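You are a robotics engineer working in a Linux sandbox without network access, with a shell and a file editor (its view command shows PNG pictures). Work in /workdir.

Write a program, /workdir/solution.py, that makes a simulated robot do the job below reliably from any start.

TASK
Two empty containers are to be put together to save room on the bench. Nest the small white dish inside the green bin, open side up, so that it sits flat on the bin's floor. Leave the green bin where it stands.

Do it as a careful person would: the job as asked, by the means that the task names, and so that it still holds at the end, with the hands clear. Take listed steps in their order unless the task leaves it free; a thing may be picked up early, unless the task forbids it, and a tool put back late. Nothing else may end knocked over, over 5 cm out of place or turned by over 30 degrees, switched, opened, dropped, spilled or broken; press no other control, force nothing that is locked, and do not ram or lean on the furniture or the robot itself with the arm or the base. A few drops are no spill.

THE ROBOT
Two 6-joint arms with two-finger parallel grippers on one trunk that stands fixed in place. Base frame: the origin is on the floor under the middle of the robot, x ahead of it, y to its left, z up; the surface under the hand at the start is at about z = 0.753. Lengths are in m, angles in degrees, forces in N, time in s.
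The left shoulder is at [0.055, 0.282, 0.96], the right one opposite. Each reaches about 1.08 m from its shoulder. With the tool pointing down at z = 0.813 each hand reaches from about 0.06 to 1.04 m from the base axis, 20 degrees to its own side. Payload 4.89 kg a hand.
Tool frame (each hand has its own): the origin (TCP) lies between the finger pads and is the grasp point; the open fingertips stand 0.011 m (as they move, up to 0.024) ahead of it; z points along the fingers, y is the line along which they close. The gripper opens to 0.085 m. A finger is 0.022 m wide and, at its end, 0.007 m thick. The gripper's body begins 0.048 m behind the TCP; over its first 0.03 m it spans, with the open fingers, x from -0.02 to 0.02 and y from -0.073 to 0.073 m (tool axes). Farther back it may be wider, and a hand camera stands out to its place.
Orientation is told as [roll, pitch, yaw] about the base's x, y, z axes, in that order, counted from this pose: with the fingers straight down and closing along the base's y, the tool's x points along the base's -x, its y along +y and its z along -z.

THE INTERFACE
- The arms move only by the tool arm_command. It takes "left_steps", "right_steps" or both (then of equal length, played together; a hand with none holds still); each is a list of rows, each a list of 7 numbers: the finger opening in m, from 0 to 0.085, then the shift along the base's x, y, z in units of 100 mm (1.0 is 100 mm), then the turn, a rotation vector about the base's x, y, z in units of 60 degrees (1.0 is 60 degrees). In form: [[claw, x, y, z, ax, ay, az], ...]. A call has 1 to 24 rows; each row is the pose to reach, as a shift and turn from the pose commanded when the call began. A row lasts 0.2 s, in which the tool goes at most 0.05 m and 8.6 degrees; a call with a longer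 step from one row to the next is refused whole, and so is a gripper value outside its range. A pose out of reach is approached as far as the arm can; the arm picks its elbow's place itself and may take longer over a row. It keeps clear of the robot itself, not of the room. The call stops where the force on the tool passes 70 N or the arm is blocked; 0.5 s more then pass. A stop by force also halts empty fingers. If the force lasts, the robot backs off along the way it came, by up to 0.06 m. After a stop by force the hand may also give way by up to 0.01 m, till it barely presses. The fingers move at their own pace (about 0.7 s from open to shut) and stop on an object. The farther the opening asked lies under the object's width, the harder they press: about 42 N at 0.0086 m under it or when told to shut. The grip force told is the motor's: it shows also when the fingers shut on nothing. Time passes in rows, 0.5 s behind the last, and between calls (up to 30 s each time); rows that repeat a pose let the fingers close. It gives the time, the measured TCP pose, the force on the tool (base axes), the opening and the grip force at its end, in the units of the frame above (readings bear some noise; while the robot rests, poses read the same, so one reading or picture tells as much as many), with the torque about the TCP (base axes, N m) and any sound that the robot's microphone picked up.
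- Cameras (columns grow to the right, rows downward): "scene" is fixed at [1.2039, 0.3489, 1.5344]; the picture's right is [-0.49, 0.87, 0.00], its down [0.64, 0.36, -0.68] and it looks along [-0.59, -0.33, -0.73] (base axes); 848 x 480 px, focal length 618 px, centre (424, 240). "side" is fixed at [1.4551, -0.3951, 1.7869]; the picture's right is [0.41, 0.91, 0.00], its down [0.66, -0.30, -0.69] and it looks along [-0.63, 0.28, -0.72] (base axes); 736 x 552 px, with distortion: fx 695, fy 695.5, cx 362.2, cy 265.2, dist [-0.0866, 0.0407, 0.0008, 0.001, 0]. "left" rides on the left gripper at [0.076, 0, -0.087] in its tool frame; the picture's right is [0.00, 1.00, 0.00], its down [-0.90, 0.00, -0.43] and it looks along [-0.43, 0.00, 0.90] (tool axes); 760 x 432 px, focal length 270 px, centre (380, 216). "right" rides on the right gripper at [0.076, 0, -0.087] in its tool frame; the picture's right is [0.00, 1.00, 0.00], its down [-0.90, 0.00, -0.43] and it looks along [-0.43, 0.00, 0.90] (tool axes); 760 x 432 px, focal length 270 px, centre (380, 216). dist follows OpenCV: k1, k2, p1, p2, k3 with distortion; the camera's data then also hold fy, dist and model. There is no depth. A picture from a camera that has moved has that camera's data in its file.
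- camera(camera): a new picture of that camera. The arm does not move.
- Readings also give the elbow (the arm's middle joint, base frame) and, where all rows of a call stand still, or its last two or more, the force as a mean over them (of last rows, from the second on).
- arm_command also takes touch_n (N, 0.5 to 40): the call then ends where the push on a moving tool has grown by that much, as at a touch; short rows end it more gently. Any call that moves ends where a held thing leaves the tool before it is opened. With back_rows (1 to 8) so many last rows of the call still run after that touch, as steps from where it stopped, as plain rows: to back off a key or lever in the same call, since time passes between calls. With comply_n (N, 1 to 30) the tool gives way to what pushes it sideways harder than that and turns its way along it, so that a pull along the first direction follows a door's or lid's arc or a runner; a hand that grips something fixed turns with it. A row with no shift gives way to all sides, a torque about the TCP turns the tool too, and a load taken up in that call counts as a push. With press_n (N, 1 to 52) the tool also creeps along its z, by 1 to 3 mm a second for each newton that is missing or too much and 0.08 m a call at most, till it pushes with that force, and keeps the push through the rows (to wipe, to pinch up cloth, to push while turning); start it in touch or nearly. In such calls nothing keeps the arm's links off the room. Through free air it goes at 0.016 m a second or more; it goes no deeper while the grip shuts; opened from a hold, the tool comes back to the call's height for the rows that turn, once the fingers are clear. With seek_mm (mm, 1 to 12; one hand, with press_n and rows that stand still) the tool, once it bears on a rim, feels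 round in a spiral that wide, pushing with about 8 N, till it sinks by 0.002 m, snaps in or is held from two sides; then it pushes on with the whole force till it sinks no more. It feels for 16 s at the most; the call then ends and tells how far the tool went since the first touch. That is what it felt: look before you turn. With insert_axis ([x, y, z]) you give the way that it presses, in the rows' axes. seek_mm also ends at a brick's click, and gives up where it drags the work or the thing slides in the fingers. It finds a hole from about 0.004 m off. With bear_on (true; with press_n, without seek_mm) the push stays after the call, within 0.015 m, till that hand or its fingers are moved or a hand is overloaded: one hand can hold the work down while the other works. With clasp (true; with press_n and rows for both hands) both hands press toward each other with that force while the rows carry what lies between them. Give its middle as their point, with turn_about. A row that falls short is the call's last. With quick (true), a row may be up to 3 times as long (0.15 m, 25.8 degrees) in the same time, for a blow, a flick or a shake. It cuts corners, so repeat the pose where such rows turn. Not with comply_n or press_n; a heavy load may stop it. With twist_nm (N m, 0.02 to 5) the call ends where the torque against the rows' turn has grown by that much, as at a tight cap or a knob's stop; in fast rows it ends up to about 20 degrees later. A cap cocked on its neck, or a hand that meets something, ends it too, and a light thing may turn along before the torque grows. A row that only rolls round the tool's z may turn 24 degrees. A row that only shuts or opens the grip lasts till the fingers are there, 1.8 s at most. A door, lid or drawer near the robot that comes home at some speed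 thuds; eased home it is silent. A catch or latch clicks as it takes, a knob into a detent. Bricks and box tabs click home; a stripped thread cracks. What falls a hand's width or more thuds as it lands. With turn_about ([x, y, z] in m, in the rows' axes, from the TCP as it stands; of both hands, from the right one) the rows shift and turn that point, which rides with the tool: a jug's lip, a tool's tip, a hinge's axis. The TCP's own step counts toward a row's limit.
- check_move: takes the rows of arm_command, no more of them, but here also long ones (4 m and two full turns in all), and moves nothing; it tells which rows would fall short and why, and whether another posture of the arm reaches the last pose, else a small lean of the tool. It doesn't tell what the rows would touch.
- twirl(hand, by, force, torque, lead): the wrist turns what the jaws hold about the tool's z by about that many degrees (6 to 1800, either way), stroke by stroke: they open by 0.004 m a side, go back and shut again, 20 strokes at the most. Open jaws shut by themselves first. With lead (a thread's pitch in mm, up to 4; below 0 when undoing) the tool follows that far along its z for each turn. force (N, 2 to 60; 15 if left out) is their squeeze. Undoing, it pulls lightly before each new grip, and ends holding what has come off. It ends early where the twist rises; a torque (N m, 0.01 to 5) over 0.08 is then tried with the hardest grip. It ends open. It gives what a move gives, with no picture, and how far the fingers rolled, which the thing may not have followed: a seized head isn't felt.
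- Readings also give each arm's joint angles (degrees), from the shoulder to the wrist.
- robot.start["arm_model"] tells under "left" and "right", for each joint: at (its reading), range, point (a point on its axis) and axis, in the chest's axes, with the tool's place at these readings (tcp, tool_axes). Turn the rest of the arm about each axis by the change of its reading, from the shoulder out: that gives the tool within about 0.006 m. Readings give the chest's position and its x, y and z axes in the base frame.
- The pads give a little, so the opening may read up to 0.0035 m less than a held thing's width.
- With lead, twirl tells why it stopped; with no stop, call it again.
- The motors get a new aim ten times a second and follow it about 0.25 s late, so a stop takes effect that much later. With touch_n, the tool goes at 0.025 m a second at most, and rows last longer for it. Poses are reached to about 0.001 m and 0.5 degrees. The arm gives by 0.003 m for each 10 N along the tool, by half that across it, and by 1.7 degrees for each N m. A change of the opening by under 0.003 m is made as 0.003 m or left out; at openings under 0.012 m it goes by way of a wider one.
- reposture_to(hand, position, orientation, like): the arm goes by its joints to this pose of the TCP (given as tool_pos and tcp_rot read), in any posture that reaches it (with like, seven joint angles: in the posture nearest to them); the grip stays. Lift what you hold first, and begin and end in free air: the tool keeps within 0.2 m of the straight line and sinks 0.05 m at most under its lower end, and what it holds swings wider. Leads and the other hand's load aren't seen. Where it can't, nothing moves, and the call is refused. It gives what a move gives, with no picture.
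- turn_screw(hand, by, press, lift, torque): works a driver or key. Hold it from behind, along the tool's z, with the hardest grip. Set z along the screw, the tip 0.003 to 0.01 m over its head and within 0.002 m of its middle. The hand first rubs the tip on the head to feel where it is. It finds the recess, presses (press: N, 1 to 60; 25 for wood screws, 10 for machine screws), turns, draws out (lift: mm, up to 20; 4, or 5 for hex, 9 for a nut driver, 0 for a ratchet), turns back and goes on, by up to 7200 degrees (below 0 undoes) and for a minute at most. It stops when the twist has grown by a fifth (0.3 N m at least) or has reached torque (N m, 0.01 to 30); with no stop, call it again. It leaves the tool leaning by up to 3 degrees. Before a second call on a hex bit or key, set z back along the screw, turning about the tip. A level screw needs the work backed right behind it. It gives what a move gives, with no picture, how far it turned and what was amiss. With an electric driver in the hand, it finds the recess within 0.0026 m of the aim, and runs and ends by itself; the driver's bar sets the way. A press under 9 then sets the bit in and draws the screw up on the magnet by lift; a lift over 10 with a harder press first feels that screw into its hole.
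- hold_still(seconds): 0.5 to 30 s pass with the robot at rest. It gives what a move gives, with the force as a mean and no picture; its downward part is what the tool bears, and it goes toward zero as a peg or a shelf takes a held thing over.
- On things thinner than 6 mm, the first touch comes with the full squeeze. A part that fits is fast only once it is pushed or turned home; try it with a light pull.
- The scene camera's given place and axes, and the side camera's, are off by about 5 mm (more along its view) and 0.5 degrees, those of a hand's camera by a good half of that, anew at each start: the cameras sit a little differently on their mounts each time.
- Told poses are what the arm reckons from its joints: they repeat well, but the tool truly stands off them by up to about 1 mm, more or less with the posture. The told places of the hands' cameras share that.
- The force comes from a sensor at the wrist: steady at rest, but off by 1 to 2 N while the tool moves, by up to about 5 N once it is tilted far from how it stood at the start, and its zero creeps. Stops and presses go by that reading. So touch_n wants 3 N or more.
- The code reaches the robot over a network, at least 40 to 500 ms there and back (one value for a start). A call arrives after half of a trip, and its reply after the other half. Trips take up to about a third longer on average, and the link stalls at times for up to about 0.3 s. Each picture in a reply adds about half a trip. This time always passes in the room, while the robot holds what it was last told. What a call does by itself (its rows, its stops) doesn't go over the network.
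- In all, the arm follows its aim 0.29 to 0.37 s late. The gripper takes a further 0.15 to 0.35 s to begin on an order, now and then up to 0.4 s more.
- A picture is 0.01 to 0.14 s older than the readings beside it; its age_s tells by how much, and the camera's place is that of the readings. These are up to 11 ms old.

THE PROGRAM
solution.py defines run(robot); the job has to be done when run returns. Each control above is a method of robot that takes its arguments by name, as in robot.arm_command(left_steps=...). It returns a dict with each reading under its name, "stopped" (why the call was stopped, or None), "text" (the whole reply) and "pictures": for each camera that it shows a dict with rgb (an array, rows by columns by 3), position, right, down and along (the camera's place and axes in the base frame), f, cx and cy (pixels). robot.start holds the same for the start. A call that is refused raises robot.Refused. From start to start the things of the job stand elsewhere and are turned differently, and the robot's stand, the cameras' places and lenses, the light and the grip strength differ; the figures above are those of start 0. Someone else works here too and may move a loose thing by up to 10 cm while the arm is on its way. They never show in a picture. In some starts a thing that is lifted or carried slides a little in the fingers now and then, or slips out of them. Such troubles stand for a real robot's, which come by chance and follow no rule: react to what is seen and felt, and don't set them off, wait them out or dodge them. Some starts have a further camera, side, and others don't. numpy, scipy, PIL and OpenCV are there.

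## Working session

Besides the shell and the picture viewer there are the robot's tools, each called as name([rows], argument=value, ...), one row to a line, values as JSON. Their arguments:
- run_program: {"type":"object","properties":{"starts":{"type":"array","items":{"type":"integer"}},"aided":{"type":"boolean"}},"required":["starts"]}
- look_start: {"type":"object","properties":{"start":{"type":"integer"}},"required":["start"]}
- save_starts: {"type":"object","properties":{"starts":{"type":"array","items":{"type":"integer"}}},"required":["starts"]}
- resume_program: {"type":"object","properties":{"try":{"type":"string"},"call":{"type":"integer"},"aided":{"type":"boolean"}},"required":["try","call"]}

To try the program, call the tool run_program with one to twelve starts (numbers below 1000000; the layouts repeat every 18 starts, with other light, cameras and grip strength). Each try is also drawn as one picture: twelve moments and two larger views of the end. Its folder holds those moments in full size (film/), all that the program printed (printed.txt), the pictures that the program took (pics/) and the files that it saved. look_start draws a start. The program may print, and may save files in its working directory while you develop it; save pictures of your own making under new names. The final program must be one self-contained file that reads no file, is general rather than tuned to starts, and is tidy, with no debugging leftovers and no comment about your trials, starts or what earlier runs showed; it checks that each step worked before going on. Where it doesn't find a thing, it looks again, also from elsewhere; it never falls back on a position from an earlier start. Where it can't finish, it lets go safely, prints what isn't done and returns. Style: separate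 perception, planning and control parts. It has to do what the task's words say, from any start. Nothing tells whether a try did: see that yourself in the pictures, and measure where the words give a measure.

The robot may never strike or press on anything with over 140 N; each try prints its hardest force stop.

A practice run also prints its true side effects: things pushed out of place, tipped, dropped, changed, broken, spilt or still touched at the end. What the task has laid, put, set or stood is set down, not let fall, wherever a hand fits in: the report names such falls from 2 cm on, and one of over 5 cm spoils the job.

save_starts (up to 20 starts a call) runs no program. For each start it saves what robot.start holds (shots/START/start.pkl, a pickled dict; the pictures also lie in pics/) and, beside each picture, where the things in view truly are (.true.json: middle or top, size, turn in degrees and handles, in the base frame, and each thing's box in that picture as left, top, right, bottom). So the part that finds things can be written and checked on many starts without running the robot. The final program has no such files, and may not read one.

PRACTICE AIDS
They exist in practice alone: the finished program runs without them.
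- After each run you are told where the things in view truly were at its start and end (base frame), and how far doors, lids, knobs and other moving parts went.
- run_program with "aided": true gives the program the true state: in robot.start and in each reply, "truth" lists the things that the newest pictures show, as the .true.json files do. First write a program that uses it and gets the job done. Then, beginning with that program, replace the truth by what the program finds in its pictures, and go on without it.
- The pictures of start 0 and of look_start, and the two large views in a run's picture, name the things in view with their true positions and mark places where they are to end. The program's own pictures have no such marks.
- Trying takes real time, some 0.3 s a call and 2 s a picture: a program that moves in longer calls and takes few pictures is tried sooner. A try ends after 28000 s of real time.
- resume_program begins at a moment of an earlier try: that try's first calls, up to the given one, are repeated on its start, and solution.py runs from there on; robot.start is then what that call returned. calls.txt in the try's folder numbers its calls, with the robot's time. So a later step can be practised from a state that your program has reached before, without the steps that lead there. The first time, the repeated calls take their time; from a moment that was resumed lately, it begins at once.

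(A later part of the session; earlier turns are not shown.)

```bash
    facing = [view for view in views if (view.position - middle_of(pose)) @ pose[:3, 2] > 0.08]
    fit = fit_rim(facing, DISH, "white", pose, ANY_TILT * 0.3, (0.003, 0.002), bins) if facing else None
    return fit.pose if fit and fit.good else pose


def shows_dish(view, dish, bins):
    """Whether the picture is white where the dish should be."""
    points = transform(dish, DISH.outline(DISH.height / 2, 0.004)[0])
    seen = visible(view, points, bins)
    return seen.sum() < 10 or view.read(view.colour["white"], view.pixels(points[seen])).mean() > 0.7


class Clutter:
    """Where the bench is not bare, with a cautious height for each colour of thing."""
    CELL = 0.004
    HEIGHTS = {"white": 0.012, "blue": 0.032, "other": 0.085}

    def __init__(self, views, scene, area):
        middle, radius = area
        self.origin = np.array(middle) - radius
        steps = np.arange(0, 2 * radius, self.CELL)
        xs, ys = np.meshgrid(self.origin[0] + steps, self.origin[1] + steps)
        cells = np.stack([xs, ys, 0 * xs + BENCH_Z], axis=-1)
        shown = {name: np.zeros(xs.shape, bool) for name in ("green", "white", "blue", "any")}
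        for view in views:
            pixels, dish = view.pixels(cells), np.zeros_like(view.free)
            cv2.fillConvexPoly(dish, cv2.convexHull(view.pixels(transform(scene.dish, DISH_SHELL)).astype(np.int32)), 1)
            seen = visible(view, cells, scene.bins) & (view.read(cv2.dilate(dish, np.ones((9, 9))), pixels) < 0.5)
            shown["any"] |= seen
            for name in ("green", "white", "blue"):
                shown[name] |= seen & (view.read(view.near[name], pixels) > 0.5)
        taken = shown["any"] & ~shown["green"]
        for pose in scene.bins:
            taken &= BIN.distance(transform(np.linalg.inv(pose), cells)) > 0.005
        blue = ndimage.binary_fill_holes(ndimage.binary_closing(shown["blue"], iterations=2))
        masks = {"white": taken, "blue": taken & blue, "other": ndimage.binary_opening(taken & ~blue & ~shown["white"])}
        self.distances = {name: ndimage.distance_transform_edt(~np.pad(mask, 1, constant_values=True))[1:-1, 1:-1] * self.CELL
                          for name, mask in masks.items()}

    def room(self, points):
        cells = (points[:, :2] - self.origin) / self.CELL
        return min(np.hypot(View.read(self.distances[name], cells), np.maximum(points[:, 2] - BENCH_Z - height, 0)).min()
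                   for name, height in self.HEIGHTS.items())


def find_lying_dish(views, scene, area):
    """The dish's pose if it lies level and open side up on the bench or in the green bin, else None."""
    pose = find_level_tub(views, DISH, "white", BENCH_Z + FLOOR_THICKNESS / 2, area, scene.bins)
    if pose is None or hollowness(views, scene.bins, pose)[0] < HOLLOW:
        return None
    ground = scene.ground(middle_of(pose))
    fit = fit_rim(views, DISH, "white", shifted(pose, UP * (ground - pose[2, 3])), ANY_TILT, (0.003, 0.002), scene.bins)
    if not fit.good or fit.seen < 0.6:
        return None
    if tilt_of(fit.pose) < LEVEL_TILT / 2 and abs(fit.pose[2, 3] - ground) < 0.004:
        return flat_pose(fit.pose[0, 3], fit.pose[1, 3], yaw_of(fit.pose), ground)
    return fit.pose

'''
s=s.replace("def find_fallen_dish(views, bins, area, further_views=()):","def find_fallen_dish(views, bins, area):")
open('src/b_perc.py','w').write(s)
E
python3 - <<'E'
s=open('/workdir/src/c_plan.py').read()
arm=s[s.index("class ArmModel"):s.index("def finger_points")]
arm=arm.replace('''        return (self.slack(poses) >= MIN_SLACK) & (np.abs(self.spin(poses)) <= MAX_SPIN)''',
'''        wrist_z = np.minimum(self._wrist(poses)[0][..., 2] + self.base[2], poses[..., 2, 3] - self.tool_length * poses[..., 2, 2])
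        return (self.slack(poses) >= MIN_SLACK) & (np.abs(self.spin(poses)) <= MAX_SPIN) & (wrist_z >= MIN_WRIST_Z)''')
free=s[s.index("def free_path"):s.index("def carry_path")]
new='''
# ------------------------------------------------------------------------------ planning

PINCH_OPENING = 0.018       # between the pads as they go down over the wall
RELEASE_OPENING = 0.013
TIP_HEIGHT = 0.0045         # of the lowest fingertip corner over the dish's underside
LEANS = np.radians([0, 6, -6, 12, -12, 17, 22, -20, 28, -28, 36, -36, 44, -44, 52, -52, 60, -60])
LEAN_LIMITS = np.radians([-15, 27])     # when setting down; above zero the hand camera rises
MAX_PITCH = np.radians(53)
CARRY_Z = BENCH_Z + BIN.height + 0.014  # of the lowest point of the hand and its load
MIN_ROOM = 0.003
MAX_SPIN = np.radians(168)
MIN_SLACK = 0.004           # what is kept of the arm's full stretch
MIN_WRIST_Z = BENCH_Z + 0.18
LOOK_Z = BENCH_Z + 0.225


'''+arm+free+'''def look_pose(arm, target, yaw):
    """An upright tool pose over the target, or as near to that as the arm comes with ease."""
    pose = make_pose([target[0], target[1], LOOK_Z], turn(UP * yaw) @ TOOL_DOWN)
    inward = (arm.base - pose[:3, 3]) * [1, 1, 0]
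    while arm.slack(pose) < 0.012:
        pose = shifted(pose, 0.005 * inward / np.linalg.norm(inward))
    return pose


def shortfall(value, wanted):
    return np.maximum(1 - value / wanted, 0) ** 2


def reach_cost(arm, tools, shift):
    """Cost of tool poses that are come to from the shift away; infinite if out of reach."""
    raised = tools.copy()
    raised[..., :3, 3] += shift
    cost = shortfall(arm.slack(raised), 0.025) + shortfall(np.pi - np.abs(arm.spin(tools)), 0.7)
    return np.where(arm.reaches(tools) & arm.reaches(raised), cost, np.inf)


@dataclass
class Grasp:
    """A hold on the dish: the tool's pose in the dish's frame and the finger openings that go with it."""
    tool: np.ndarray
    cost: float = 0.0
    opening: float = PINCH_OPENING
    release: float = RELEASE_OPENING
    width: float = DISH.wall

    @property
    def lean(self):
        return np.arctan2(self.tool[2, 0], -self.tool[2, 2])

    @property
    def depth(self):
        """How far the fingertips reach down the dish's wall."""
        return DISH.height - lowest(self.tool, finger_points(self.width))

    def load(self):
        """Points of the hand and the dish, in the tool frame."""
        return np.vstack([hand_points(self.release), transform(np.linalg.inv(self.tool), DISH_SHELL)])

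    def touchdown(self):
        """The dish's pose as it meets the ground, against its pose at rest: tilted if the tool can't lean so far."""
        excess = self.lean - np.clip(self.lean, *LEAN_LIMITS)
        pose = make_pose(np.zeros(3), turn(-excess * self.tool[:3, 1]))
        points = transform(pose, DISH_SHELL)
        foot = np.argmin(points[:, 2])
        return shifted(pose, DISH_SHELL[foot] - points[foot])


@lru_cache
def wall_pinches():
    """Grasps with one finger on each side of a wall, the least leaning first."""
    walls = [(sign * np.eye(3)[0], DISH.length, DISH.width) for sign in (1, -1)]
    walls += [(sign * np.eye(3)[1], DISH.width, DISH.length) for sign in (1, -1)]
    depth = DISH.height - TIP_HEIGHT
    grasps = []
    for lean, (normal, across, along), slide, flip in product(LEANS, walls, (0, -1, 1), (1, -1)):
        closing = flip * normal
        upright = np.column_stack([np.cross(closing, -UP), closing, -UP])
        rotation = upright @ turn([0, lean, 0])
        corner, slope = PAD_HALF_WIDTH * np.cos(lean), np.tan(abs(lean))
        covered = np.array([max(-corner, corner - depth / max(slope, 1e-9)), corner + depth * slope])
        play = min(along / 2 - DISH.corner - 0.003 - np.ptp(covered) / 2, 0.018)
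        tip = normal * (across - DISH.wall) / 2 + upright[:, 0] * (np.sign(lean) * covered.mean() + slide * play)
        tip[2] = TIP_HEIGHT + PAD_HALF_WIDTH * abs(np.sin(lean))
        cost = 0.6 * min((lean / np.radians(22)) ** 2, abs(lean) / np.radians(22)) + 0.25 * abs(slide)
        grasps.append(Grasp(make_pose(tip - tip_ahead(DISH.wall) * rotation[:, 2], rotation), cost))
    return sorted(grasps, key=lambda grasp: grasp.cost)


def standoff(dish, grasp):
    """The shift from the grasp pose to where the hand waits clear of the dish and the bins."""
    tool = dish @ grasp.tool
    direction = UP if tilt_of(dish) < np.radians(20) else -tool[:3, 2]
    clear_z = max(CARRY_Z, transform(dish, DISH_SHELL)[:, 2].max() + 0.025)
    return direction * (clear_z - lowest(tool, hand_points(grasp.opening))) / direction[2]


def raised_to_carry(tool, grasp):
    return shifted(tool, UP * (CARRY_Z - lowest(tool, grasp.load())))


def pick_cost(arm, grasp, scene):
    tool = scene.dish @ grasp.tool
    if -tool[2, 2] < np.cos(MAX_PITCH):
        return np.inf
    away = standoff(scene.dish, grasp)
    cost = max(reach_cost(arm, tool, away), reach_cost(arm, tool, raised_to_carry(tool, grasp)[:3, 3] - tool[:3, 3]))
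    hand = transform(tool, hand_points(grasp.opening))
    if not np.isfinite(cost) or hand[:, 2].min() < scene.ground(middle_of(scene.dish)) + 0.002:
        return np.inf
    room = min(scene.room(hand + share * away) for share in (0, 0.15, 0.3, 0.45, 0.6, 0.8))
    if room < MIN_ROOM:
        return np.inf
    if scene.clutter is not None:
        cost += 1.5 * shortfall(scene.clutter.room(hand), 0.008)
    return float(cost + grasp.cost + 3 * shortfall(room, 0.018))


def carry_path(arm, grasp, begin, end, count=40):
    """Tool poses that carry the dish just over the bins, bowed towards the arm's base as far as the reach needs."""
    change = end[:3, :3] @ begin[:3, :3].T
    yaw = np.arctan2(change[1, 0] - change[0, 1], change[0, 0] + change[1, 1])
    yaw += 2 * np.pi * np.round((arm.spin(end) - arm.spin(begin) - yaw) / (2 * np.pi))
    rest = Rotation.from_matrix(turn(-UP * yaw) @ change).as_rotvec()
    shares, load = np.linspace(0, 1, count), grasp.load()
    straight = np.array([make_pose((1 - t) * begin[:3, 3] + t * end[:3, 3], turn(t * yaw * UP) @ turn(t * rest) @ begin[:3, :3])
                         for t in shares])
    straight[:, 2, 3] = CARRY_Z - (straight[:, 2, :3] @ load.T).min(axis=1)
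    inward = (arm.base - begin[:3, 3]) * [1, 1, 0]
    for bow in np.arange(0, 0.13, 0.015):
        path = straight.copy()
        path[:, :3, 3] += bow * np.sin(np.pi * shares)[:, None] * inward / np.linalg.norm(inward)
        slack = arm.slack(path)
        if slack.min() >= min(MIN_SLACK, slack[0], slack[-1]):
            return list(path), bow
    return None, np.inf


SEATS = np.array([flat_pose(u, v, np.radians(quarter + skew), FLOOR_THICKNESS)
                  for u in np.linspace(-0.05, 0.05, 21) for v in np.linspace(-0.015, 0.015, 7)
                  for quarter in (0, 90, 180, 270) for skew in (-10, 0, 10)])


def cheapest(arm, grasp, rests, costs, coming_from):
    """Of these poses for the dish to rest in, the one that the arm serves best, and its cost."""
    tools = rests @ grasp.touchdown() @ grasp.tool
    costs = (costs + reach_cost(arm, tools, UP * (CARRY_Z - BENCH_Z))
             + 0.12 * np.abs(arm.spin(tools) - arm.spin(coming_from)))
    best = np.argmin(costs)
    return rests[best], costs[best]


def best_seat(arm, grasp, scene, coming_from):
    """The dish's best pose on the bin's floor for this hold on it, and its cost."""
    tilt = tilt_of(grasp.touchdown())
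    load = np.vstack([transform(grasp.touchdown() @ grasp.tool, grasp.load()), DISH_SHELL])
    low = load[load[:, 2] < BIN.height + MIN_ROOM]
    outline = low[cv2.convexHull(low[:, :2].astype(np.float32), returnPoints=False)[:, 0]]
    room = -BIN.distance(outline @ SEATS[:, :3, :3].transpose(0, 2, 1) + SEATS[:, None, :3, 3]).max(axis=1) - BIN.wall
    fits = room >= 0.005
    if tilt > np.radians(30) or not fits.any():
        return None, np.inf
    return cheapest(arm, grasp, scene.bin @ SEATS[fits], 4 * shortfall(room[fits], 0.022) + 8 * tilt, coming_from)


def best_turn_at(spot, arm, grasp, scene, coming_from):
    """The better of the two ways round to lay the dish at a spot on the bench, and its cost."""
    rests = np.array([spot, spot @ flat_pose(0, 0, np.pi, 0)])
    loads = [transform(rest @ grasp.touchdown() @ grasp.tool, grasp.load()) for rest in rests]
    rooms = np.array([min(scene.room(load), scene.clutter.room(load) + 0.006) for load in loads])
    costs = np.where(rooms >= 0.005, 3 * shortfall(rooms, 0.018) + 2 * tilt_of(grasp.touchdown()), np.inf)
    return cheapest(arm, grasp, rests, costs, coming_from)


@dataclass
class Plan:
    """Who takes the dish how, and where to: into the bin, or first to a handier spot on the bench."""
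    arm: ArmModel
    grasp: Grasp
    spot: np.ndarray = None
    cost: float = np.inf

    def destination(self, grasp, scene, coming_from):
        """The tool's pose for setting the dish down with the hold that it has now, and its cost."""
        if self.spot is None:
            rest, cost = best_seat(self.arm, grasp, scene, coming_from)
        else:
            rest, cost = best_turn_at(self.spot, self.arm, grasp, scene, coming_from)
        return (rest @ grasp.touchdown() @ grasp.tool if np.isfinite(cost) else None), cost


def possible_picks(arm_costs, grasps, scene):
    picks = [Plan(arm, grasp, cost=extra + pick_cost(arm, grasp, scene)) for (arm, extra), grasp in product(arm_costs, grasps)]
    return sorted((pick for pick in picks if np.isfinite(pick.cost)), key=lambda pick: pick.cost)


def best_plan(picks, scene, spot=None, bound=np.inf):
    """The cheapest way to take the dish to the bin, or to the spot; None if none is under the bound."""
    best = None
    for pick in picks:
        if pick.cost >= bound:
            break
        plan = replace(pick, spot=spot)
        tool = scene.dish @ plan.grasp.tool
        goal, cost = plan.destination(plan.grasp, scene, tool)
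        plan.cost += cost
        if plan.cost < bound:
            plan.cost += 8 * carry_path(plan.arm, plan.grasp, tool, goal)[1]
        if plan.cost < bound:
            best, bound = plan, plan.cost
    return best


def free_spots(arms, scene, count):
    """Bare places near the dish from which the arm that serves the bin takes it with ease, the best first."""
    server = max(arms, key=lambda arm: arm.slack(make_pose(scene.bin[:3, 3], TOOL_DOWN)))
    steps = np.arange(-0.24, 0.241, 0.02)
    rated = []
    for dx, dy, yaw in product(steps, steps, np.radians([0, 45, 90, 135])):
        spot = flat_pose(scene.dish[0, 3] + dx, scene.dish[1, 3] + dy, yaw_of(scene.bin) + yaw)
        slack = server.slack(make_pose(spot[:3, 3] + UP * 0.1, TOOL_DOWN))
        if slack > -0.04 and scene.ground(spot[:3, 3]) == BENCH_Z:
            points = transform(spot, DISH_SHELL)
            room = min(scene.room(points), scene.clutter.room(points))
            if room > 0.012:
                rated.append((4 * np.hypot(dx, dy) + 2 * shortfall(room, 0.035) + shortfall(slack + 0.04, 0.06), spot))
    return [spot for _, spot in sorted(rated, key=lambda entry: entry[0])[:count]]


DETOUR_COST = 2.0


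def make_plan(arm_costs, scene):
    """The best next move of the dish, or None. Each arm comes with a cost for using it."""
    picks = possible_picks(arm_costs, wall_pinches(), scene)
    best = best_plan(picks, scene)
    if not picks or scene.clutter is None or (best and best.cost < picks[0].cost + DETOUR_COST):
        return best
    arms = [arm for arm, _ in arm_costs]
    upright = [grasp for grasp in wall_pinches() if grasp.cost < 0.7]
    for spot in free_spots(arms, scene, 12):
        bound = (best.cost if best else np.inf) - DETOUR_COST
        there = best_plan(picks, scene, spot, bound)
        if there is not None:
            later = replace(scene, dish=spot)
            onward = best_plan(possible_picks([(arm, 0) for arm in arms], upright, later), later, bound=bound - there.cost)
            if onward is not None:
                best = replace(there, cost=there.cost + onward.cost + DETOUR_COST)
    return best

'''
open('/workdir/src/c_plan.py','w').write(new)
E
cat > src/e_job.py <<'E'

MAX_ROUNDS = 14
LOOK_YAWS = np.radians([-65, 0, 65])
WHOLE_BENCH = (np.array([0.72, 0.0]), 0.45)
SWEEP = [(0.82, 0.0), (0.80, -0.2), (0.80, 0.2), (0.60, -0.1), (0.60, 0.15)]


class Job:
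    """Look, plan, move the dish and look again, till it lies nested."""

    def __init__(self, robot):
        self.robot = robot
        self.hands = {side: Hand(robot, side) for side in ("right", "left")}
        self.hand = self.hands["right"]
        self.scene = Scene()
        self.switch_cost = 0.0
        self.regrips = 0

    def run(self):
        """Gives None when the job is done, else what is amiss."""
        self.glance(self.robot.start["pictures"])
        if self.scene.dish is not None and self.scene.bin is not None:
            self.plan()
        trouble, misses = None, 0
        for _ in range(MAX_ROUNDS):
            trouble = self.survey(misses)
            if trouble:
                misses += 1
                if misses > len(SWEEP):
                    break
                continue
            misses = 0
            if self.scene.nested():
                return None
            plan = self.plan()
            trouble = "the dish does not lie flat in the bin"
            if plan is None:
                return trouble + ", and there is no safe way to take it there"
            if self.hand.calibrated and self.pick(plan):
                self.place(plan)
        return trouble

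    def plan(self):
        """Plan the next move and change hands if the other one does it better."""
        costs = [(hand.model, 0 if hand is self.hand else self.switch_cost) for hand in self.hands.values()]
        plan = make_plan(costs, self.scene)
        if plan is not None and plan.arm.side != self.hand.side:
            self.hand.park()
            self.hand = self.hands[plan.arm.side]
        self.switch_cost += 0.3
        return plan

    def glance(self, pictures=None):
        """Rough places of the things, from the fixed cameras."""
        names = [name for name in ("scene", "side") if name in self.robot.start["pictures"]]
        pictures = pictures or {name: self.robot.camera(camera=name)["pictures"][name] for name in names}
        views = [View(pictures[name]) for name in names]
        for name, tub, colour, least in (("bin", BIN, "green", 0.6), ("red_bin", BIN, "red", 0.45), ("dish", DISH, "white", 0.7)):
            fit = max((find_level(view, tub, colour, BENCH_Z, WHOLE_BENCH) for view in views), key=lambda fit: fit.quality)
            if fit.quality > least:
                setattr(self.scene, name, flat_pose(fit.pose[0, 3], fit.pose[1, 3], yaw_of(fit.pose)))

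    def survey(self, misses):
        """Find the bins and the dish with the hand camera. Gives what was not found, if anything."""
        hand, scene = self.hand, self.scene
        if misses == 1:
            hand.park()
            self.glance()
        known = [pose[:2, 3] for pose in (scene.bin, scene.dish) if pose is not None]
        target = np.mean(known, axis=0) if known and misses < 2 else np.array(SWEEP[max(misses - 1, 0)])
        area = (target, 0.36)
        yaws = LOOK_YAWS if hand.model.spin(hand.aim) < 0 else LOOK_YAWS[::-1]
        views, tools = zip(*[(hand.look_from(look_pose(hand.model, target, yaw)), hand.pose) for yaw in yaws])
        views = list(views)
        bin_pose = find_level_tub(views, BIN, "green", BENCH_Z, area, least=0.5)
        if bin_pose is None:
            return "the green bin was not found"
        if not hand.calibrated:
            hand.calibrate(views, tools, bin_pose)
        scene.bin = find_level_tub(views, BIN, "green", BENCH_Z, area, least=0.6)
        if scene.bin is None:
            return "the green bin was not found"
        red_bin = find_level_tub(views, BIN, "red", BENCH_Z, area, least=0.45)
        scene.red_bin = scene.red_bin if red_bin is None else red_bin
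        dish = find_lying_dish(views, scene, area)
        if dish is None:
            views += [hand.look_from(look_pose(hand.model, target + [0, side * 0.13], 0)) for side in (-1, 1)]
            dish = find_fallen_dish(views, scene.bins, area)
        if dish is None:
            return "the white dish was not found"
        scene.dish = dish
        scene.clutter = Clutter(views, scene, area)
        return None

    def dish_still_there(self, tolerance):
        """Look at the dish from close by. Takes up a small change of its place; False after a large one."""
        scene, view = self.scene, self.hand.look()
        if tilt_of(scene.dish) > LEVEL_TILT:
            return shows_dish(view, scene.dish, scene.bins)
        fit = fit_rim([view], DISH, "white", scene.dish, bins=scene.bins)
        shift = (fit.pose[:3, 3] - scene.dish[:3, 3]) * [1, 1, 0]
        yaw = yaw_of(np.linalg.inv(scene.dish) @ fit.pose)
        if not fit.good or np.linalg.norm(shift) + 0.03 * abs(yaw) > tolerance:
            return False
        scene.dish = shifted(scene.dish, shift) @ flat_pose(0, 0, yaw, 0)
        return True

    def pick(self, plan):
        """Take hold of the dish, looking at each stage since it may be moved meanwhile."""
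        hand, scene, grasp = self.hand, self.scene, plan.grasp
        away = standoff(scene.dish, grasp)
        hand.opening = grasp.opening
        there = hand.go(shifted(scene.dish @ grasp.tool, away))
        for share, tolerance in ((0.4, 0.009), (0.0, 0.006)):
            there = (there and self.dish_still_there(tolerance)
                     and hand.feel_towards(shifted(scene.dish @ grasp.tool, share * away)))
        if there and self.dish_still_there(0.005):
            hand.set_fingers(SHUT)
            if hand.holds(grasp.width):
                return True
            hand.set_fingers(grasp.opening)
        hand.back_off(away)
        return False

    def hold_now(self, view, grasp):
        """The hold on the dish as the picture shows it: it can slide and turn between the pads."""
        closing = np.abs(grasp.tool[:3, 1])
        play = np.concatenate([0.01 - 0.009 * closing, 0.01 + 0.2 * closing])
        guess = self.hand.pose @ np.linalg.inv(grasp.tool)
        fit = fit_rim([view], DISH, "white", guess, play, (0.010, 0.005, 0.003, 0.002), self.scene.bins)
        if fit.found < 0.65 or fit.seen < 0.3 or abs(grasp.lean) > np.radians(30):
            return grasp
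        return replace(grasp, tool=np.linalg.inv(fit.pose) @ self.hand.pose)

    def bin_now(self, view):
        """The green bin's pose as the picture shows it, or None."""
        fit = fit_rim([view], BIN, "green", self.scene.bin)
        if fit.found > 0.6 and fit.seen > 0.35:
            return flat_pose(fit.pose[0, 3], fit.pose[1, 3], yaw_of(fit.pose))
        return find_level_tub([view], BIN, "green", BENCH_Z, (self.scene.bin[:2, 3], 0.25), least=0.6)

    def place(self, plan):
        """Carry the held dish to where the plan says and set it down; else put it back. Ends with an empty hand."""
        hand, scene, grasp = self.hand, self.scene, plan.grasp
        origin = hand.aim
        hand.rise_to(raised_to_carry(origin, grasp)[2, 3])
        if hand.holds(grasp.width):
            grasp = self.hold_now(hand.look(), grasp)
            if grasp.depth < 0.008 and tilt_of(scene.dish) < LEVEL_TILT and self.regrips < 2:
                self.regrips += 1
            elif self.deliver(plan, grasp):
                return
        if hand.holds(grasp.width):
            hand.rise_to(raised_to_carry(hand.aim, grasp)[2, 3])
            hand.follow(carry_path(hand.model, grasp, hand.aim, origin)[0] or [raised_to_carry(origin, grasp)], CARRY_STEP)
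            hand.feel_towards(origin)
        hand.let_go(grasp.release)

    def deliver(self, plan, grasp):
        """Tells whether the dish was set down where it should go."""
        hand, scene = self.hand, self.scene
        goal = None
        for _ in range(6):
            if goal is None:
                goal = plan.destination(grasp, scene, hand.aim)[0]
                path = None if goal is None else carry_path(hand.model, grasp, hand.aim, goal)[0]
                if path is None:
                    return False
                hand.follow(path, CARRY_STEP)
            if not hand.holds(grasp.width):
                return False
            view = hand.look()
            held, bin_pose = self.hold_now(view, grasp), self.bin_now(view) if plan.spot is None else scene.bin
            if bin_pose is None:
                self.glance()
                goal = None
                continue
            steady = distance_between(bin_pose, scene.bin, BIN) < 0.004 and same_hold(held, grasp)
            scene.bin, grasp = bin_pose, held
            if steady:
                floor_z = scene.ground(goal[:3, 3]) - lowest(shifted(goal, -goal[:3, 3]), grasp.load())
                goal = shifted(goal, UP * (floor_z - goal[2, 3]))
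                untouched = hand.feel_towards(shifted(goal, -UP * 0.004))
                if not hand.holds(grasp.width):
                    return False
                if untouched or hand.pose[2, 3] - floor_z < 0.012:
                    hand.let_go(grasp.release)
                    return True
                hand.rise_to(raised_to_carry(hand.aim, grasp)[2, 3])
            goal = None
        return False


def run(robot):
    job = Job(robot)
    try:
        trouble = job.run()
    except robot.Refused as refusal:
        trouble = f"the robot refused a call ({refusal})"
    print(f"Not done: {trouble}." if trouble else "Done: the white dish lies flat in the green bin, open side up.")
E
python3 - <<'E'
s=open('/workdir/src/d_hand.py').read()
s=s.replace("ROWS_PER_CALL = 20\n","ROWS_PER_CALL = 20\nCARRY_STEP = 0.02\n")
s=s.replace("        self.opening = OPEN\n","        self.opening = OPEN\n        self.camera_shift = np.zeros(3)\n        self.calibrated = False\n")
s+='''    def holds(self, width):
        return width / 2 < self.reading[f"{self.side}_finger_gap"] + width / 20 < width + 0.004 and self.opening == SHUT

    def back_off(self, shift):
        """Withdraw along the shift till the fingers are over the bins."""
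        rise = CARRY_Z + 0.01 - lowest(self.aim, hand_points(self.opening))
        if rise > 0:
            self.follow([shifted(self.aim, shift * rise / shift[2])], step=0.015)

    def let_go(self, opening):
        self.set_fingers(opening)
        self.back_off(UP)

    def park(self):
        self.back_off(UP)
        self.go(self.home)

    def look(self):
        picture = self.robot.camera(camera=self.side)["pictures"][self.side]
        gap = min(max(self.reading[f"{self.side}_finger_gap"], SHUT), OPEN)
        view = View(picture, [transform(self.pose, part.reshape(-1, 3)) for part in finger_parts(gap)])
        view.position += self.pose[:3, :3] @ self.camera_shift
        return view

    def look_from(self, pose):
        self.opening = OPEN if self.aim[2, 3] > LOOK_Z - 0.05 else self.opening
        self.go(pose)
        return self.look()

    def calibrate(self, views, tools, bin_pose):
        """Measure how the camera sits on its mount and correct the views by that."""
        shift = camera_shift(views, tools, bin_pose)
        self.calibrated = True
        if shift is not None:
            self.camera_shift = shift
            for view, tool in zip(views, tools):
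                view.position += tool[:3, :3] @ shift

'''
open('/workdir/src/d_hand.py','w').write(s)
s=open('/workdir/src/c_plan.py').read()
s=s.replace('''@lru_cache
def wall_pinches''','''def same_hold(a, b):
    """Whether the dish hangs alike in both holds, apart from a slide straight down."""
    moved = transform(a.touchdown() @ a.tool @ np.linalg.inv(b.tool), DISH_SHELL) - transform(a.touchdown(), DISH_SHELL)
    return np.abs(moved[:, :2]).max() < 0.004 and np.ptp(moved[:, 2]) < 0.005


@lru_cache
def wall_pinches''')
open('/workdir/src/c_plan.py','w').write(s)
s=open('/workdir/src/a_head.py').read()
s=s.replace('''def inside(bin_pose''','''def distance_between(a, b, tub):
    """How far apart two level poses of a tub are at its ends; half a turn makes no difference."""
    change = np.linalg.inv(a) @ b
    return np.linalg.norm(change[:2, 3]) + abs(change[1, 0]) * tub.length / 2


def inside(bin_pose''')
open('/workdir/src/a_head.py','w').write(s)
E
cat > src/z_debug.py <<'E'

# ---- development only
import pickle,time as _t,traceback
_f=open('dbg.txt','w');LOG=[];KNOWN={}
def dbg(*a): print(*a,file=_f,flush=True)
def fmt(x):
    if isinstance(x,np.ndarray) and x.shape==(4,4): return f'[{x[0,3]:.4f} {x[1,3]:.4f} {x[2,3]:.4f} yaw {np.degrees(yaw_of(x)):.0f} tilt {np.degrees(tilt_of(x)):.0f}]'
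    if isinstance(x,Plan): return f"Plan({x.arm.side} {'end' if abs(x.grasp.tool[0,1])>.5 else 'side'} w {x.grasp.width} lean {np.degrees(x.grasp.lean):.0f} cost {x.cost:.2f} spot {fmt(x.spot)})"
    if isinstance(x,Grasp): return f'Grasp(lean {np.degrees(x.lean):.1f} depth {x.depth*1000:.1f} at {np.round(x.tool[:3,3]*1000,1)})'
    if isinstance(x,np.ndarray): return str(np.round(x,4))
    return str(x)
def tstr():
    d=KNOWN.get('screw dish');return f"TRUE {d['centre']} yaw {d['yaw']} tilt {d['tilt']}" if d else ''
def trace(owner,name,extra=None):
    fn=getattr(owner,name) if owner else globals()[name]
    def w(*a,**k):
        t=_t.process_time();r=fn(*a,**k);dbg(name,'->',fmt(r),extra(*a) if extra else '',f'({_t.process_time()-t:.1f}s)');return r
    setattr(owner,name,w) if owner else globals().__setitem__(name,w)
for n in('camera_shift','find_fallen_dish','make_plan'): trace(None,n)
def _sc(j,*a):
    LOG.append(dict(kind='scene',scene=(j.scene.dish,j.scene.bin,j.scene.red_bin),truth={k:dict(v) for k,v in KNOWN.items()}))
    return f"dish mid {fmt(middle_of(j.scene.dish)) if j.scene.dish is not None else None} {fmt(j.scene.dish)} bin {fmt(j.scene.bin)} red {fmt(j.scene.red_bin)} {tstr()}"
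for n in('survey','glance'): trace(Job,n,_sc)
for n in('pick','deliver','hold_now','bin_now'): trace(Job,n)
trace(Job,'dish_still_there',lambda j,*a:fmt(j.scene.dish))
_play=Hand._play
def _p(s,poses,**o):
    r=_play(s,poses,**o)
    if not r: dbg('   stop',s.side,s.reading['t'],fmt(s.pose[:3,3]),'aim',fmt(poses[-1][:3,3]),'gap',s.reading[s.side+'_finger_gap'],s.reading[s.side+'_force'],(s.reading['stopped'] or 'SHORT '+s.reading['text'][-200:])[:110])
    return r
Hand._play=_p
_look=Hand.look
def _l(s):
    cam=s.robot.camera;got={}
    class R:
        def camera(_,**k): got['r']=cam(**k);return got['r']
    rb,s.robot=s.robot,R()
    try: v=_look(s)
    finally: s.robot=rb
    for t in got['r'].get('truth',[]):
        if 'bin' in t['name'] or 'dish' in t['name']: KNOWN.setdefault(t['name'],{}).update(t)
    p=dict(got['r']['pictures'][s.side])
    LOG.append(dict(kind='view',cam=s.side,pic=p,tool=s.pose,opening=s.reading[s.side+'_finger_gap'],shift=s.camera_shift,tag=traceback.extract_stack()[-2].name,truth={k:dict(v) for k,v in KNOWN.items()}))
    return v
Hand.look=_l
_run=run
def run(robot):
    try: _run(robot)
    finally: pickle.dump(LOG,open('log.pkl','wb'))
E
cat > build.sh <<'E'
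cd /workdir; cat src/a_head.py src/b_perc.py src/c_plan.py src/d_hand.py src/e_job.py > core.py; cp core.py solution.py
for x in "$@"; do cat src/$x.py >> solution.py; done; python3 -c "import ast;ast.parse(open('solution.py').read())"
E
sh build.sh z_debug; sed -i "s/^exec(open('src.*/from core import */" data.py tplan.py
cat > tplan2.py <<'E'
from tplan import *
for i in range(18):
    s=pickle.load(open(f'shots/{i}/start.pkl','rb'));arms=[(ArmModel(s,k),0) for k in ('right','left')]
    sc=scene_of(i);t=time.time();p=make_plan(arms,sc);print(i,p and (p.arm.side,round(np.degrees(p.grasp.lean)),round(float(p.cost),2),round(p.grasp.depth,4)),f'{time.time()-t:.1f}s',end=' | ')
E
python3 tplan2.py
```

```text
Traceback (most recent call last):
  File "/workdir/tplan2.py", line 4, in <module>
    sc=scene_of(i);t=time.time();p=make_plan(arms,sc);print(i,p and (p.arm.side,round(np.degrees(p.grasp.lean)),round(float(p.cost),2),round(p.grasp.depth,4)),f'{time.time()-t:.1f}s',end=' | ')
                                   ~~~~~~~~~^^^^^^^^^
  File "/workdir/core.py", line 845, in make_plan
    picks = possible_picks(arm_costs, wall_pinches(), scene)
  File "/workdir/core.py", line 803, in possible_picks
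    picks = [Plan(arm, grasp, cost=extra + pick_cost(arm, grasp, scene)) for (arm, extra), grasp in product(arm_costs, grasps)]
                                           ~~~~~~~~~^^^^^^^^^^^^^^^^^^^
  File "/workdir/core.py", line 716, in pick_cost
    away = standoff(scene.dish, grasp)
  File "/workdir/core.py", line 705, in standoff
    return direction * (clear_z - lowest(tool, hand_points(grasp.opening))) / direction[2]
                                               ~~~~~~~~~~~^^^^^^^^^^^^^^^
  File "/workdir/core.py", line 187, in hand_points
    camera = [[x, y, z] for x, z in edges([[0.066, -0.092], [0.088, -0.081]], [[0.088, -0.081], [0.101, -0.104]], 0.008)
                                    ~~~~~^^^^^^^^^^^^^^^^^^^^^^^^^^^^^^^^^^^^^^^^^^^^^^^^^^^^^^^^^^^^^^^^^^^^^^^^^^^^^^^
  File "/workdir/core.py", line 170, in edges
    return np.vstack([np.linspace(a, b, int(np.linalg.norm(b - a) / spacing) + 2) for a, b in zip(corners_a, corners_b)])
                                                           ~~^~~
TypeError: unsupported operand type(s) for -: 'list' and 'list'
```

```bash
cd /workdir; ls; wc -l src/*; cat build.sh; cat src/a_head.py
```

```text
build.sh
core.py
data.py
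lib0.py
logm.py
mont.py
pics
reach.py
runs
shots
solution.py
src
start0
survey.py
t1.py
t2.py
tplan.py
tplan2.py
  190 src/a_head.py
  361 src/b_perc.py
  309 src/c_plan.py
  103 src/d_hand.py
  200 src/e_job.py
   48 src/x_aided.py
   49 src/z_debug.py
 1260 total
cd /workdir; cat src/a_head.py src/b_perc.py src/c_plan.py src/d_hand.py src/e_job.py > core.py; cp core.py solution.py
for x in "$@"; do cat src/$x.py >> solution.py; done; python3 -c "import ast;ast.parse(open('solution.py').read())"
"""Nest the small white dish, open side up, flat on the floor of the green bin.

The dish is pinched by one wall, which needs little room beside it and inside the bin.
The tool may lean about its closing line to reach far out while the dish stays level.
Lengths are in metres, angles in radians and poses are 4 x 4 matrices in the base frame.
"""
from dataclasses import dataclass, replace
from functools import lru_cache
from itertools import product

import cv2
import numpy as np
from scipy import ndimage
from scipy.spatial.transform import Rotation, Slerp

BENCH_Z = 0.753
UP = np.array([0.0, 0.0, 1.0])
TOOL_DOWN = np.diag([-1.0, 1.0, -1.0])


# ------------------------------------------------------------------------------ geometry

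def make_pose(position, rotation=np.eye(3)):
    pose = np.eye(4)
    pose[:3, :3], pose[:3, 3] = rotation, position
    return pose


def turn(vector):
    return Rotation.from_rotvec(vector).as_matrix()


def flat_pose(x, y, yaw, z=BENCH_Z):
    return make_pose([x, y, z], turn(UP * yaw))


def shifted(pose, shift):
    return make_pose(pose[:3, 3] + shift, pose[:3, :3])


def transform(pose, points):
    return points @ pose[:3, :3].T + pose[:3, 3]


def yaw_of(pose):
    return np.arctan2(pose[1, 0], pose[0, 0])


def tilt_of(pose):
    return np.arccos(np.clip(pose[2, 2], -1, 1))


def angle_between(a, b):
    return Rotation.from_matrix(a[:3, :3].T @ b[:3, :3]).magnitude()


@dataclass(frozen=True)
class Tub:
    """An open box with round corners. Its frame lies in the middle of its underside, x lengthwise."""
    length: float
    width: float
    height: float
    corner: float
    wall: float

    def distance(self, points):
        """Sideways distance of points (tub frame) from the outer wall, below zero inside."""
        q = np.abs(points[..., :2]) - [self.length / 2 - self.corner, self.width / 2 - self.corner]
        return np.linalg.norm(np.maximum(q, 0), axis=-1) + np.minimum(q.max(axis=-1), 0) - self.corner

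    def room(self, points):
        """Distance of points (tub frame) from the walls."""
        sideways = np.abs(self.distance(points) + self.wall / 2) - self.wall / 2
        return np.hypot(np.maximum(sideways, 0), np.maximum(points[..., 2] - self.height, 0))

    def outline(self, z, inset=0.0, spacing=0.003):
        """Points round the wall at height z, and their outward normals."""
        a, b = self.length / 2 - self.corner, self.width / 2 - self.corner
        core = np.array([[a, -b, z], [a, b, z], [-a, b, z], [-a, -b, z]])
        points, angles = [], []
        for k in range(4):
            begin, end = core[k], core[(k + 1) % 4]
            straight = max(1, round(np.linalg.norm(end - begin) / spacing))
            bend = max(2, round(self.corner * np.pi / 2 / spacing))
            points += [*np.linspace(begin, end, straight, endpoint=False), *[end] * bend]
            angles += [k] * straight + [k + i / bend for i in range(bend)]
        angles = np.array(angles) * np.pi / 2
        normals = np.stack([np.cos(angles), np.sin(angles), 0 * angles], axis=1)
        return np.array(points) + normals * (self.corner - inset), normals

    def rim(self, spacing=0.003):
        return self.outline(self.height, self.wall / 2, spacing)

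    def shell(self):
        return np.vstack([self.outline(z, spacing=0.006)[0] for z in (0.0, self.height)])


DISH = Tub(length=0.085, width=0.060, height=0.018, corner=0.008, wall=0.003)
BIN = Tub(length=0.180, width=0.110, height=0.060, corner=0.010, wall=0.0025)
FLOOR_THICKNESS = 0.004
DISH_SHELL = DISH.shell()
DISH_MIDDLE = UP * DISH.height / 2
LEVEL_TILT = np.radians(6)


def middle_of(dish):
    return transform(dish, DISH_MIDDLE)


def lowest(pose, points):
    return transform(pose, points)[:, 2].min()


def distance_between(a, b, tub):
    """How far apart two level poses of a tub are at its ends; half a turn makes no difference."""
    change = np.linalg.inv(a) @ b
    return np.linalg.norm(change[:2, 3]) + abs(change[1, 0]) * tub.length / 2


def inside(bin_pose, point):
    return BIN.distance(transform(np.linalg.inv(bin_pose), point)) < 0


@dataclass
class Scene:
    """What is known of the bench: poses of the dish and the bins, and where other things stand."""
    dish: np.ndarray = None
    bin: np.ndarray = None
    red_bin: np.ndarray = None
    clutter: object = None

    @property
    def bins(self):
        return [pose for pose in (self.bin, self.red_bin) if pose is not None]

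    def room(self, points):
        """The least distance of the points from the bins' walls."""
        return min(BIN.room(transform(np.linalg.inv(pose), points)).min() for pose in self.bins)

    def ground(self, point):
        return BENCH_Z + FLOOR_THICKNESS * any(inside(pose, point) for pose in self.bins)

    def nested(self):
        """Whether the dish lies open side up and flat on the green bin's floor."""
        points = transform(np.linalg.inv(self.bin) @ self.dish, DISH_SHELL)
        return (tilt_of(self.dish) < LEVEL_TILT and BIN.distance(points).max() < 0.002
                and points[:, 2].min() < FLOOR_THICKNESS + 0.008)


PAD_HALF_WIDTH = 0.011


def tip_ahead(opening):
    """How far the fingertips stand ahead of the TCP; they swing forward as they shut."""
    return np.sqrt(0.0575 ** 2 - (opening / 2 - 0.0057) ** 2) - 0.033


def finger_parts(opening):
    """The pads and links of both fingers in the tool frame, each part as two rectangles that span it."""
    half, tip = opening / 2, tip_ahead(opening)
    elbow_y, elbow_z = (np.interp(opening, [0, 0.014, 0.072], v) for v in ([0.063, 0.065, 0.071], [-0.061, -0.066, -0.085]))
    sections = [(PAD_HALF_WIDTH, half, half + 0.007, tip), (PAD_HALF_WIDTH, half, half + 0.013, tip - 0.006),
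                (PAD_HALF_WIDTH, half, half + 0.013, tip - 0.036), (0.017, half, half + 0.031, tip - 0.043),
                (0.020, min(half, 0.015), elbow_y, elbow_z), (0.020, 0.0, 0.055, -0.090)]
    rings = [np.array([[x, inner, z], [x, outer, z], [-x, outer, z], [-x, inner, z]]) for x, inner, outer, z in sections]
    return [np.array([a, b]) * [1, side, 1] for a, b in zip(rings, rings[1:]) for side in (1, -1)]


def edges(corners_a, corners_b, spacing=0.004):
    return np.vstack([np.linspace(a, b, int(np.linalg.norm(b - a) / spacing) + 2) for a, b in zip(corners_a, corners_b)])


@lru_cache
def finger_points(opening):
    """Points along the outer edges of the fingers and their links, in the tool frame."""
    lines = [edges([a[1], a[2], (a[1] + a[2]) / 2, a[0], a[3]], [b[1], b[2], (b[1] + b[2]) / 2, b[0], b[3]])
             for a, b in finger_parts(opening)]
    return np.vstack(lines)


@lru_cache
def hand_points(opening):
    """The fingers with the gripper's body, the box on its one side and the camera on the other."""
    angles = np.linspace(0, 2 * np.pi, 16, endpoint=False)
    body = [[0.039 * np.cos(a), 0.039 * np.sin(a), z] for a in angles for z in (-0.10, -0.125, -0.15, -0.18)]
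    box = product(np.linspace(-0.057, -0.025, 5), np.linspace(-0.017, 0.017, 5), (-0.082, -0.10, -0.12))
    camera = [[x, y, z] for x, z in edges([[0.066, -0.092], [0.088, -0.081]], [[0.088, -0.081], [0.101, -0.104]], 0.008)
              for y in (-0.013, 0, 0.013)]
    return np.vstack([finger_points(opening), body, list(box), camera])
```

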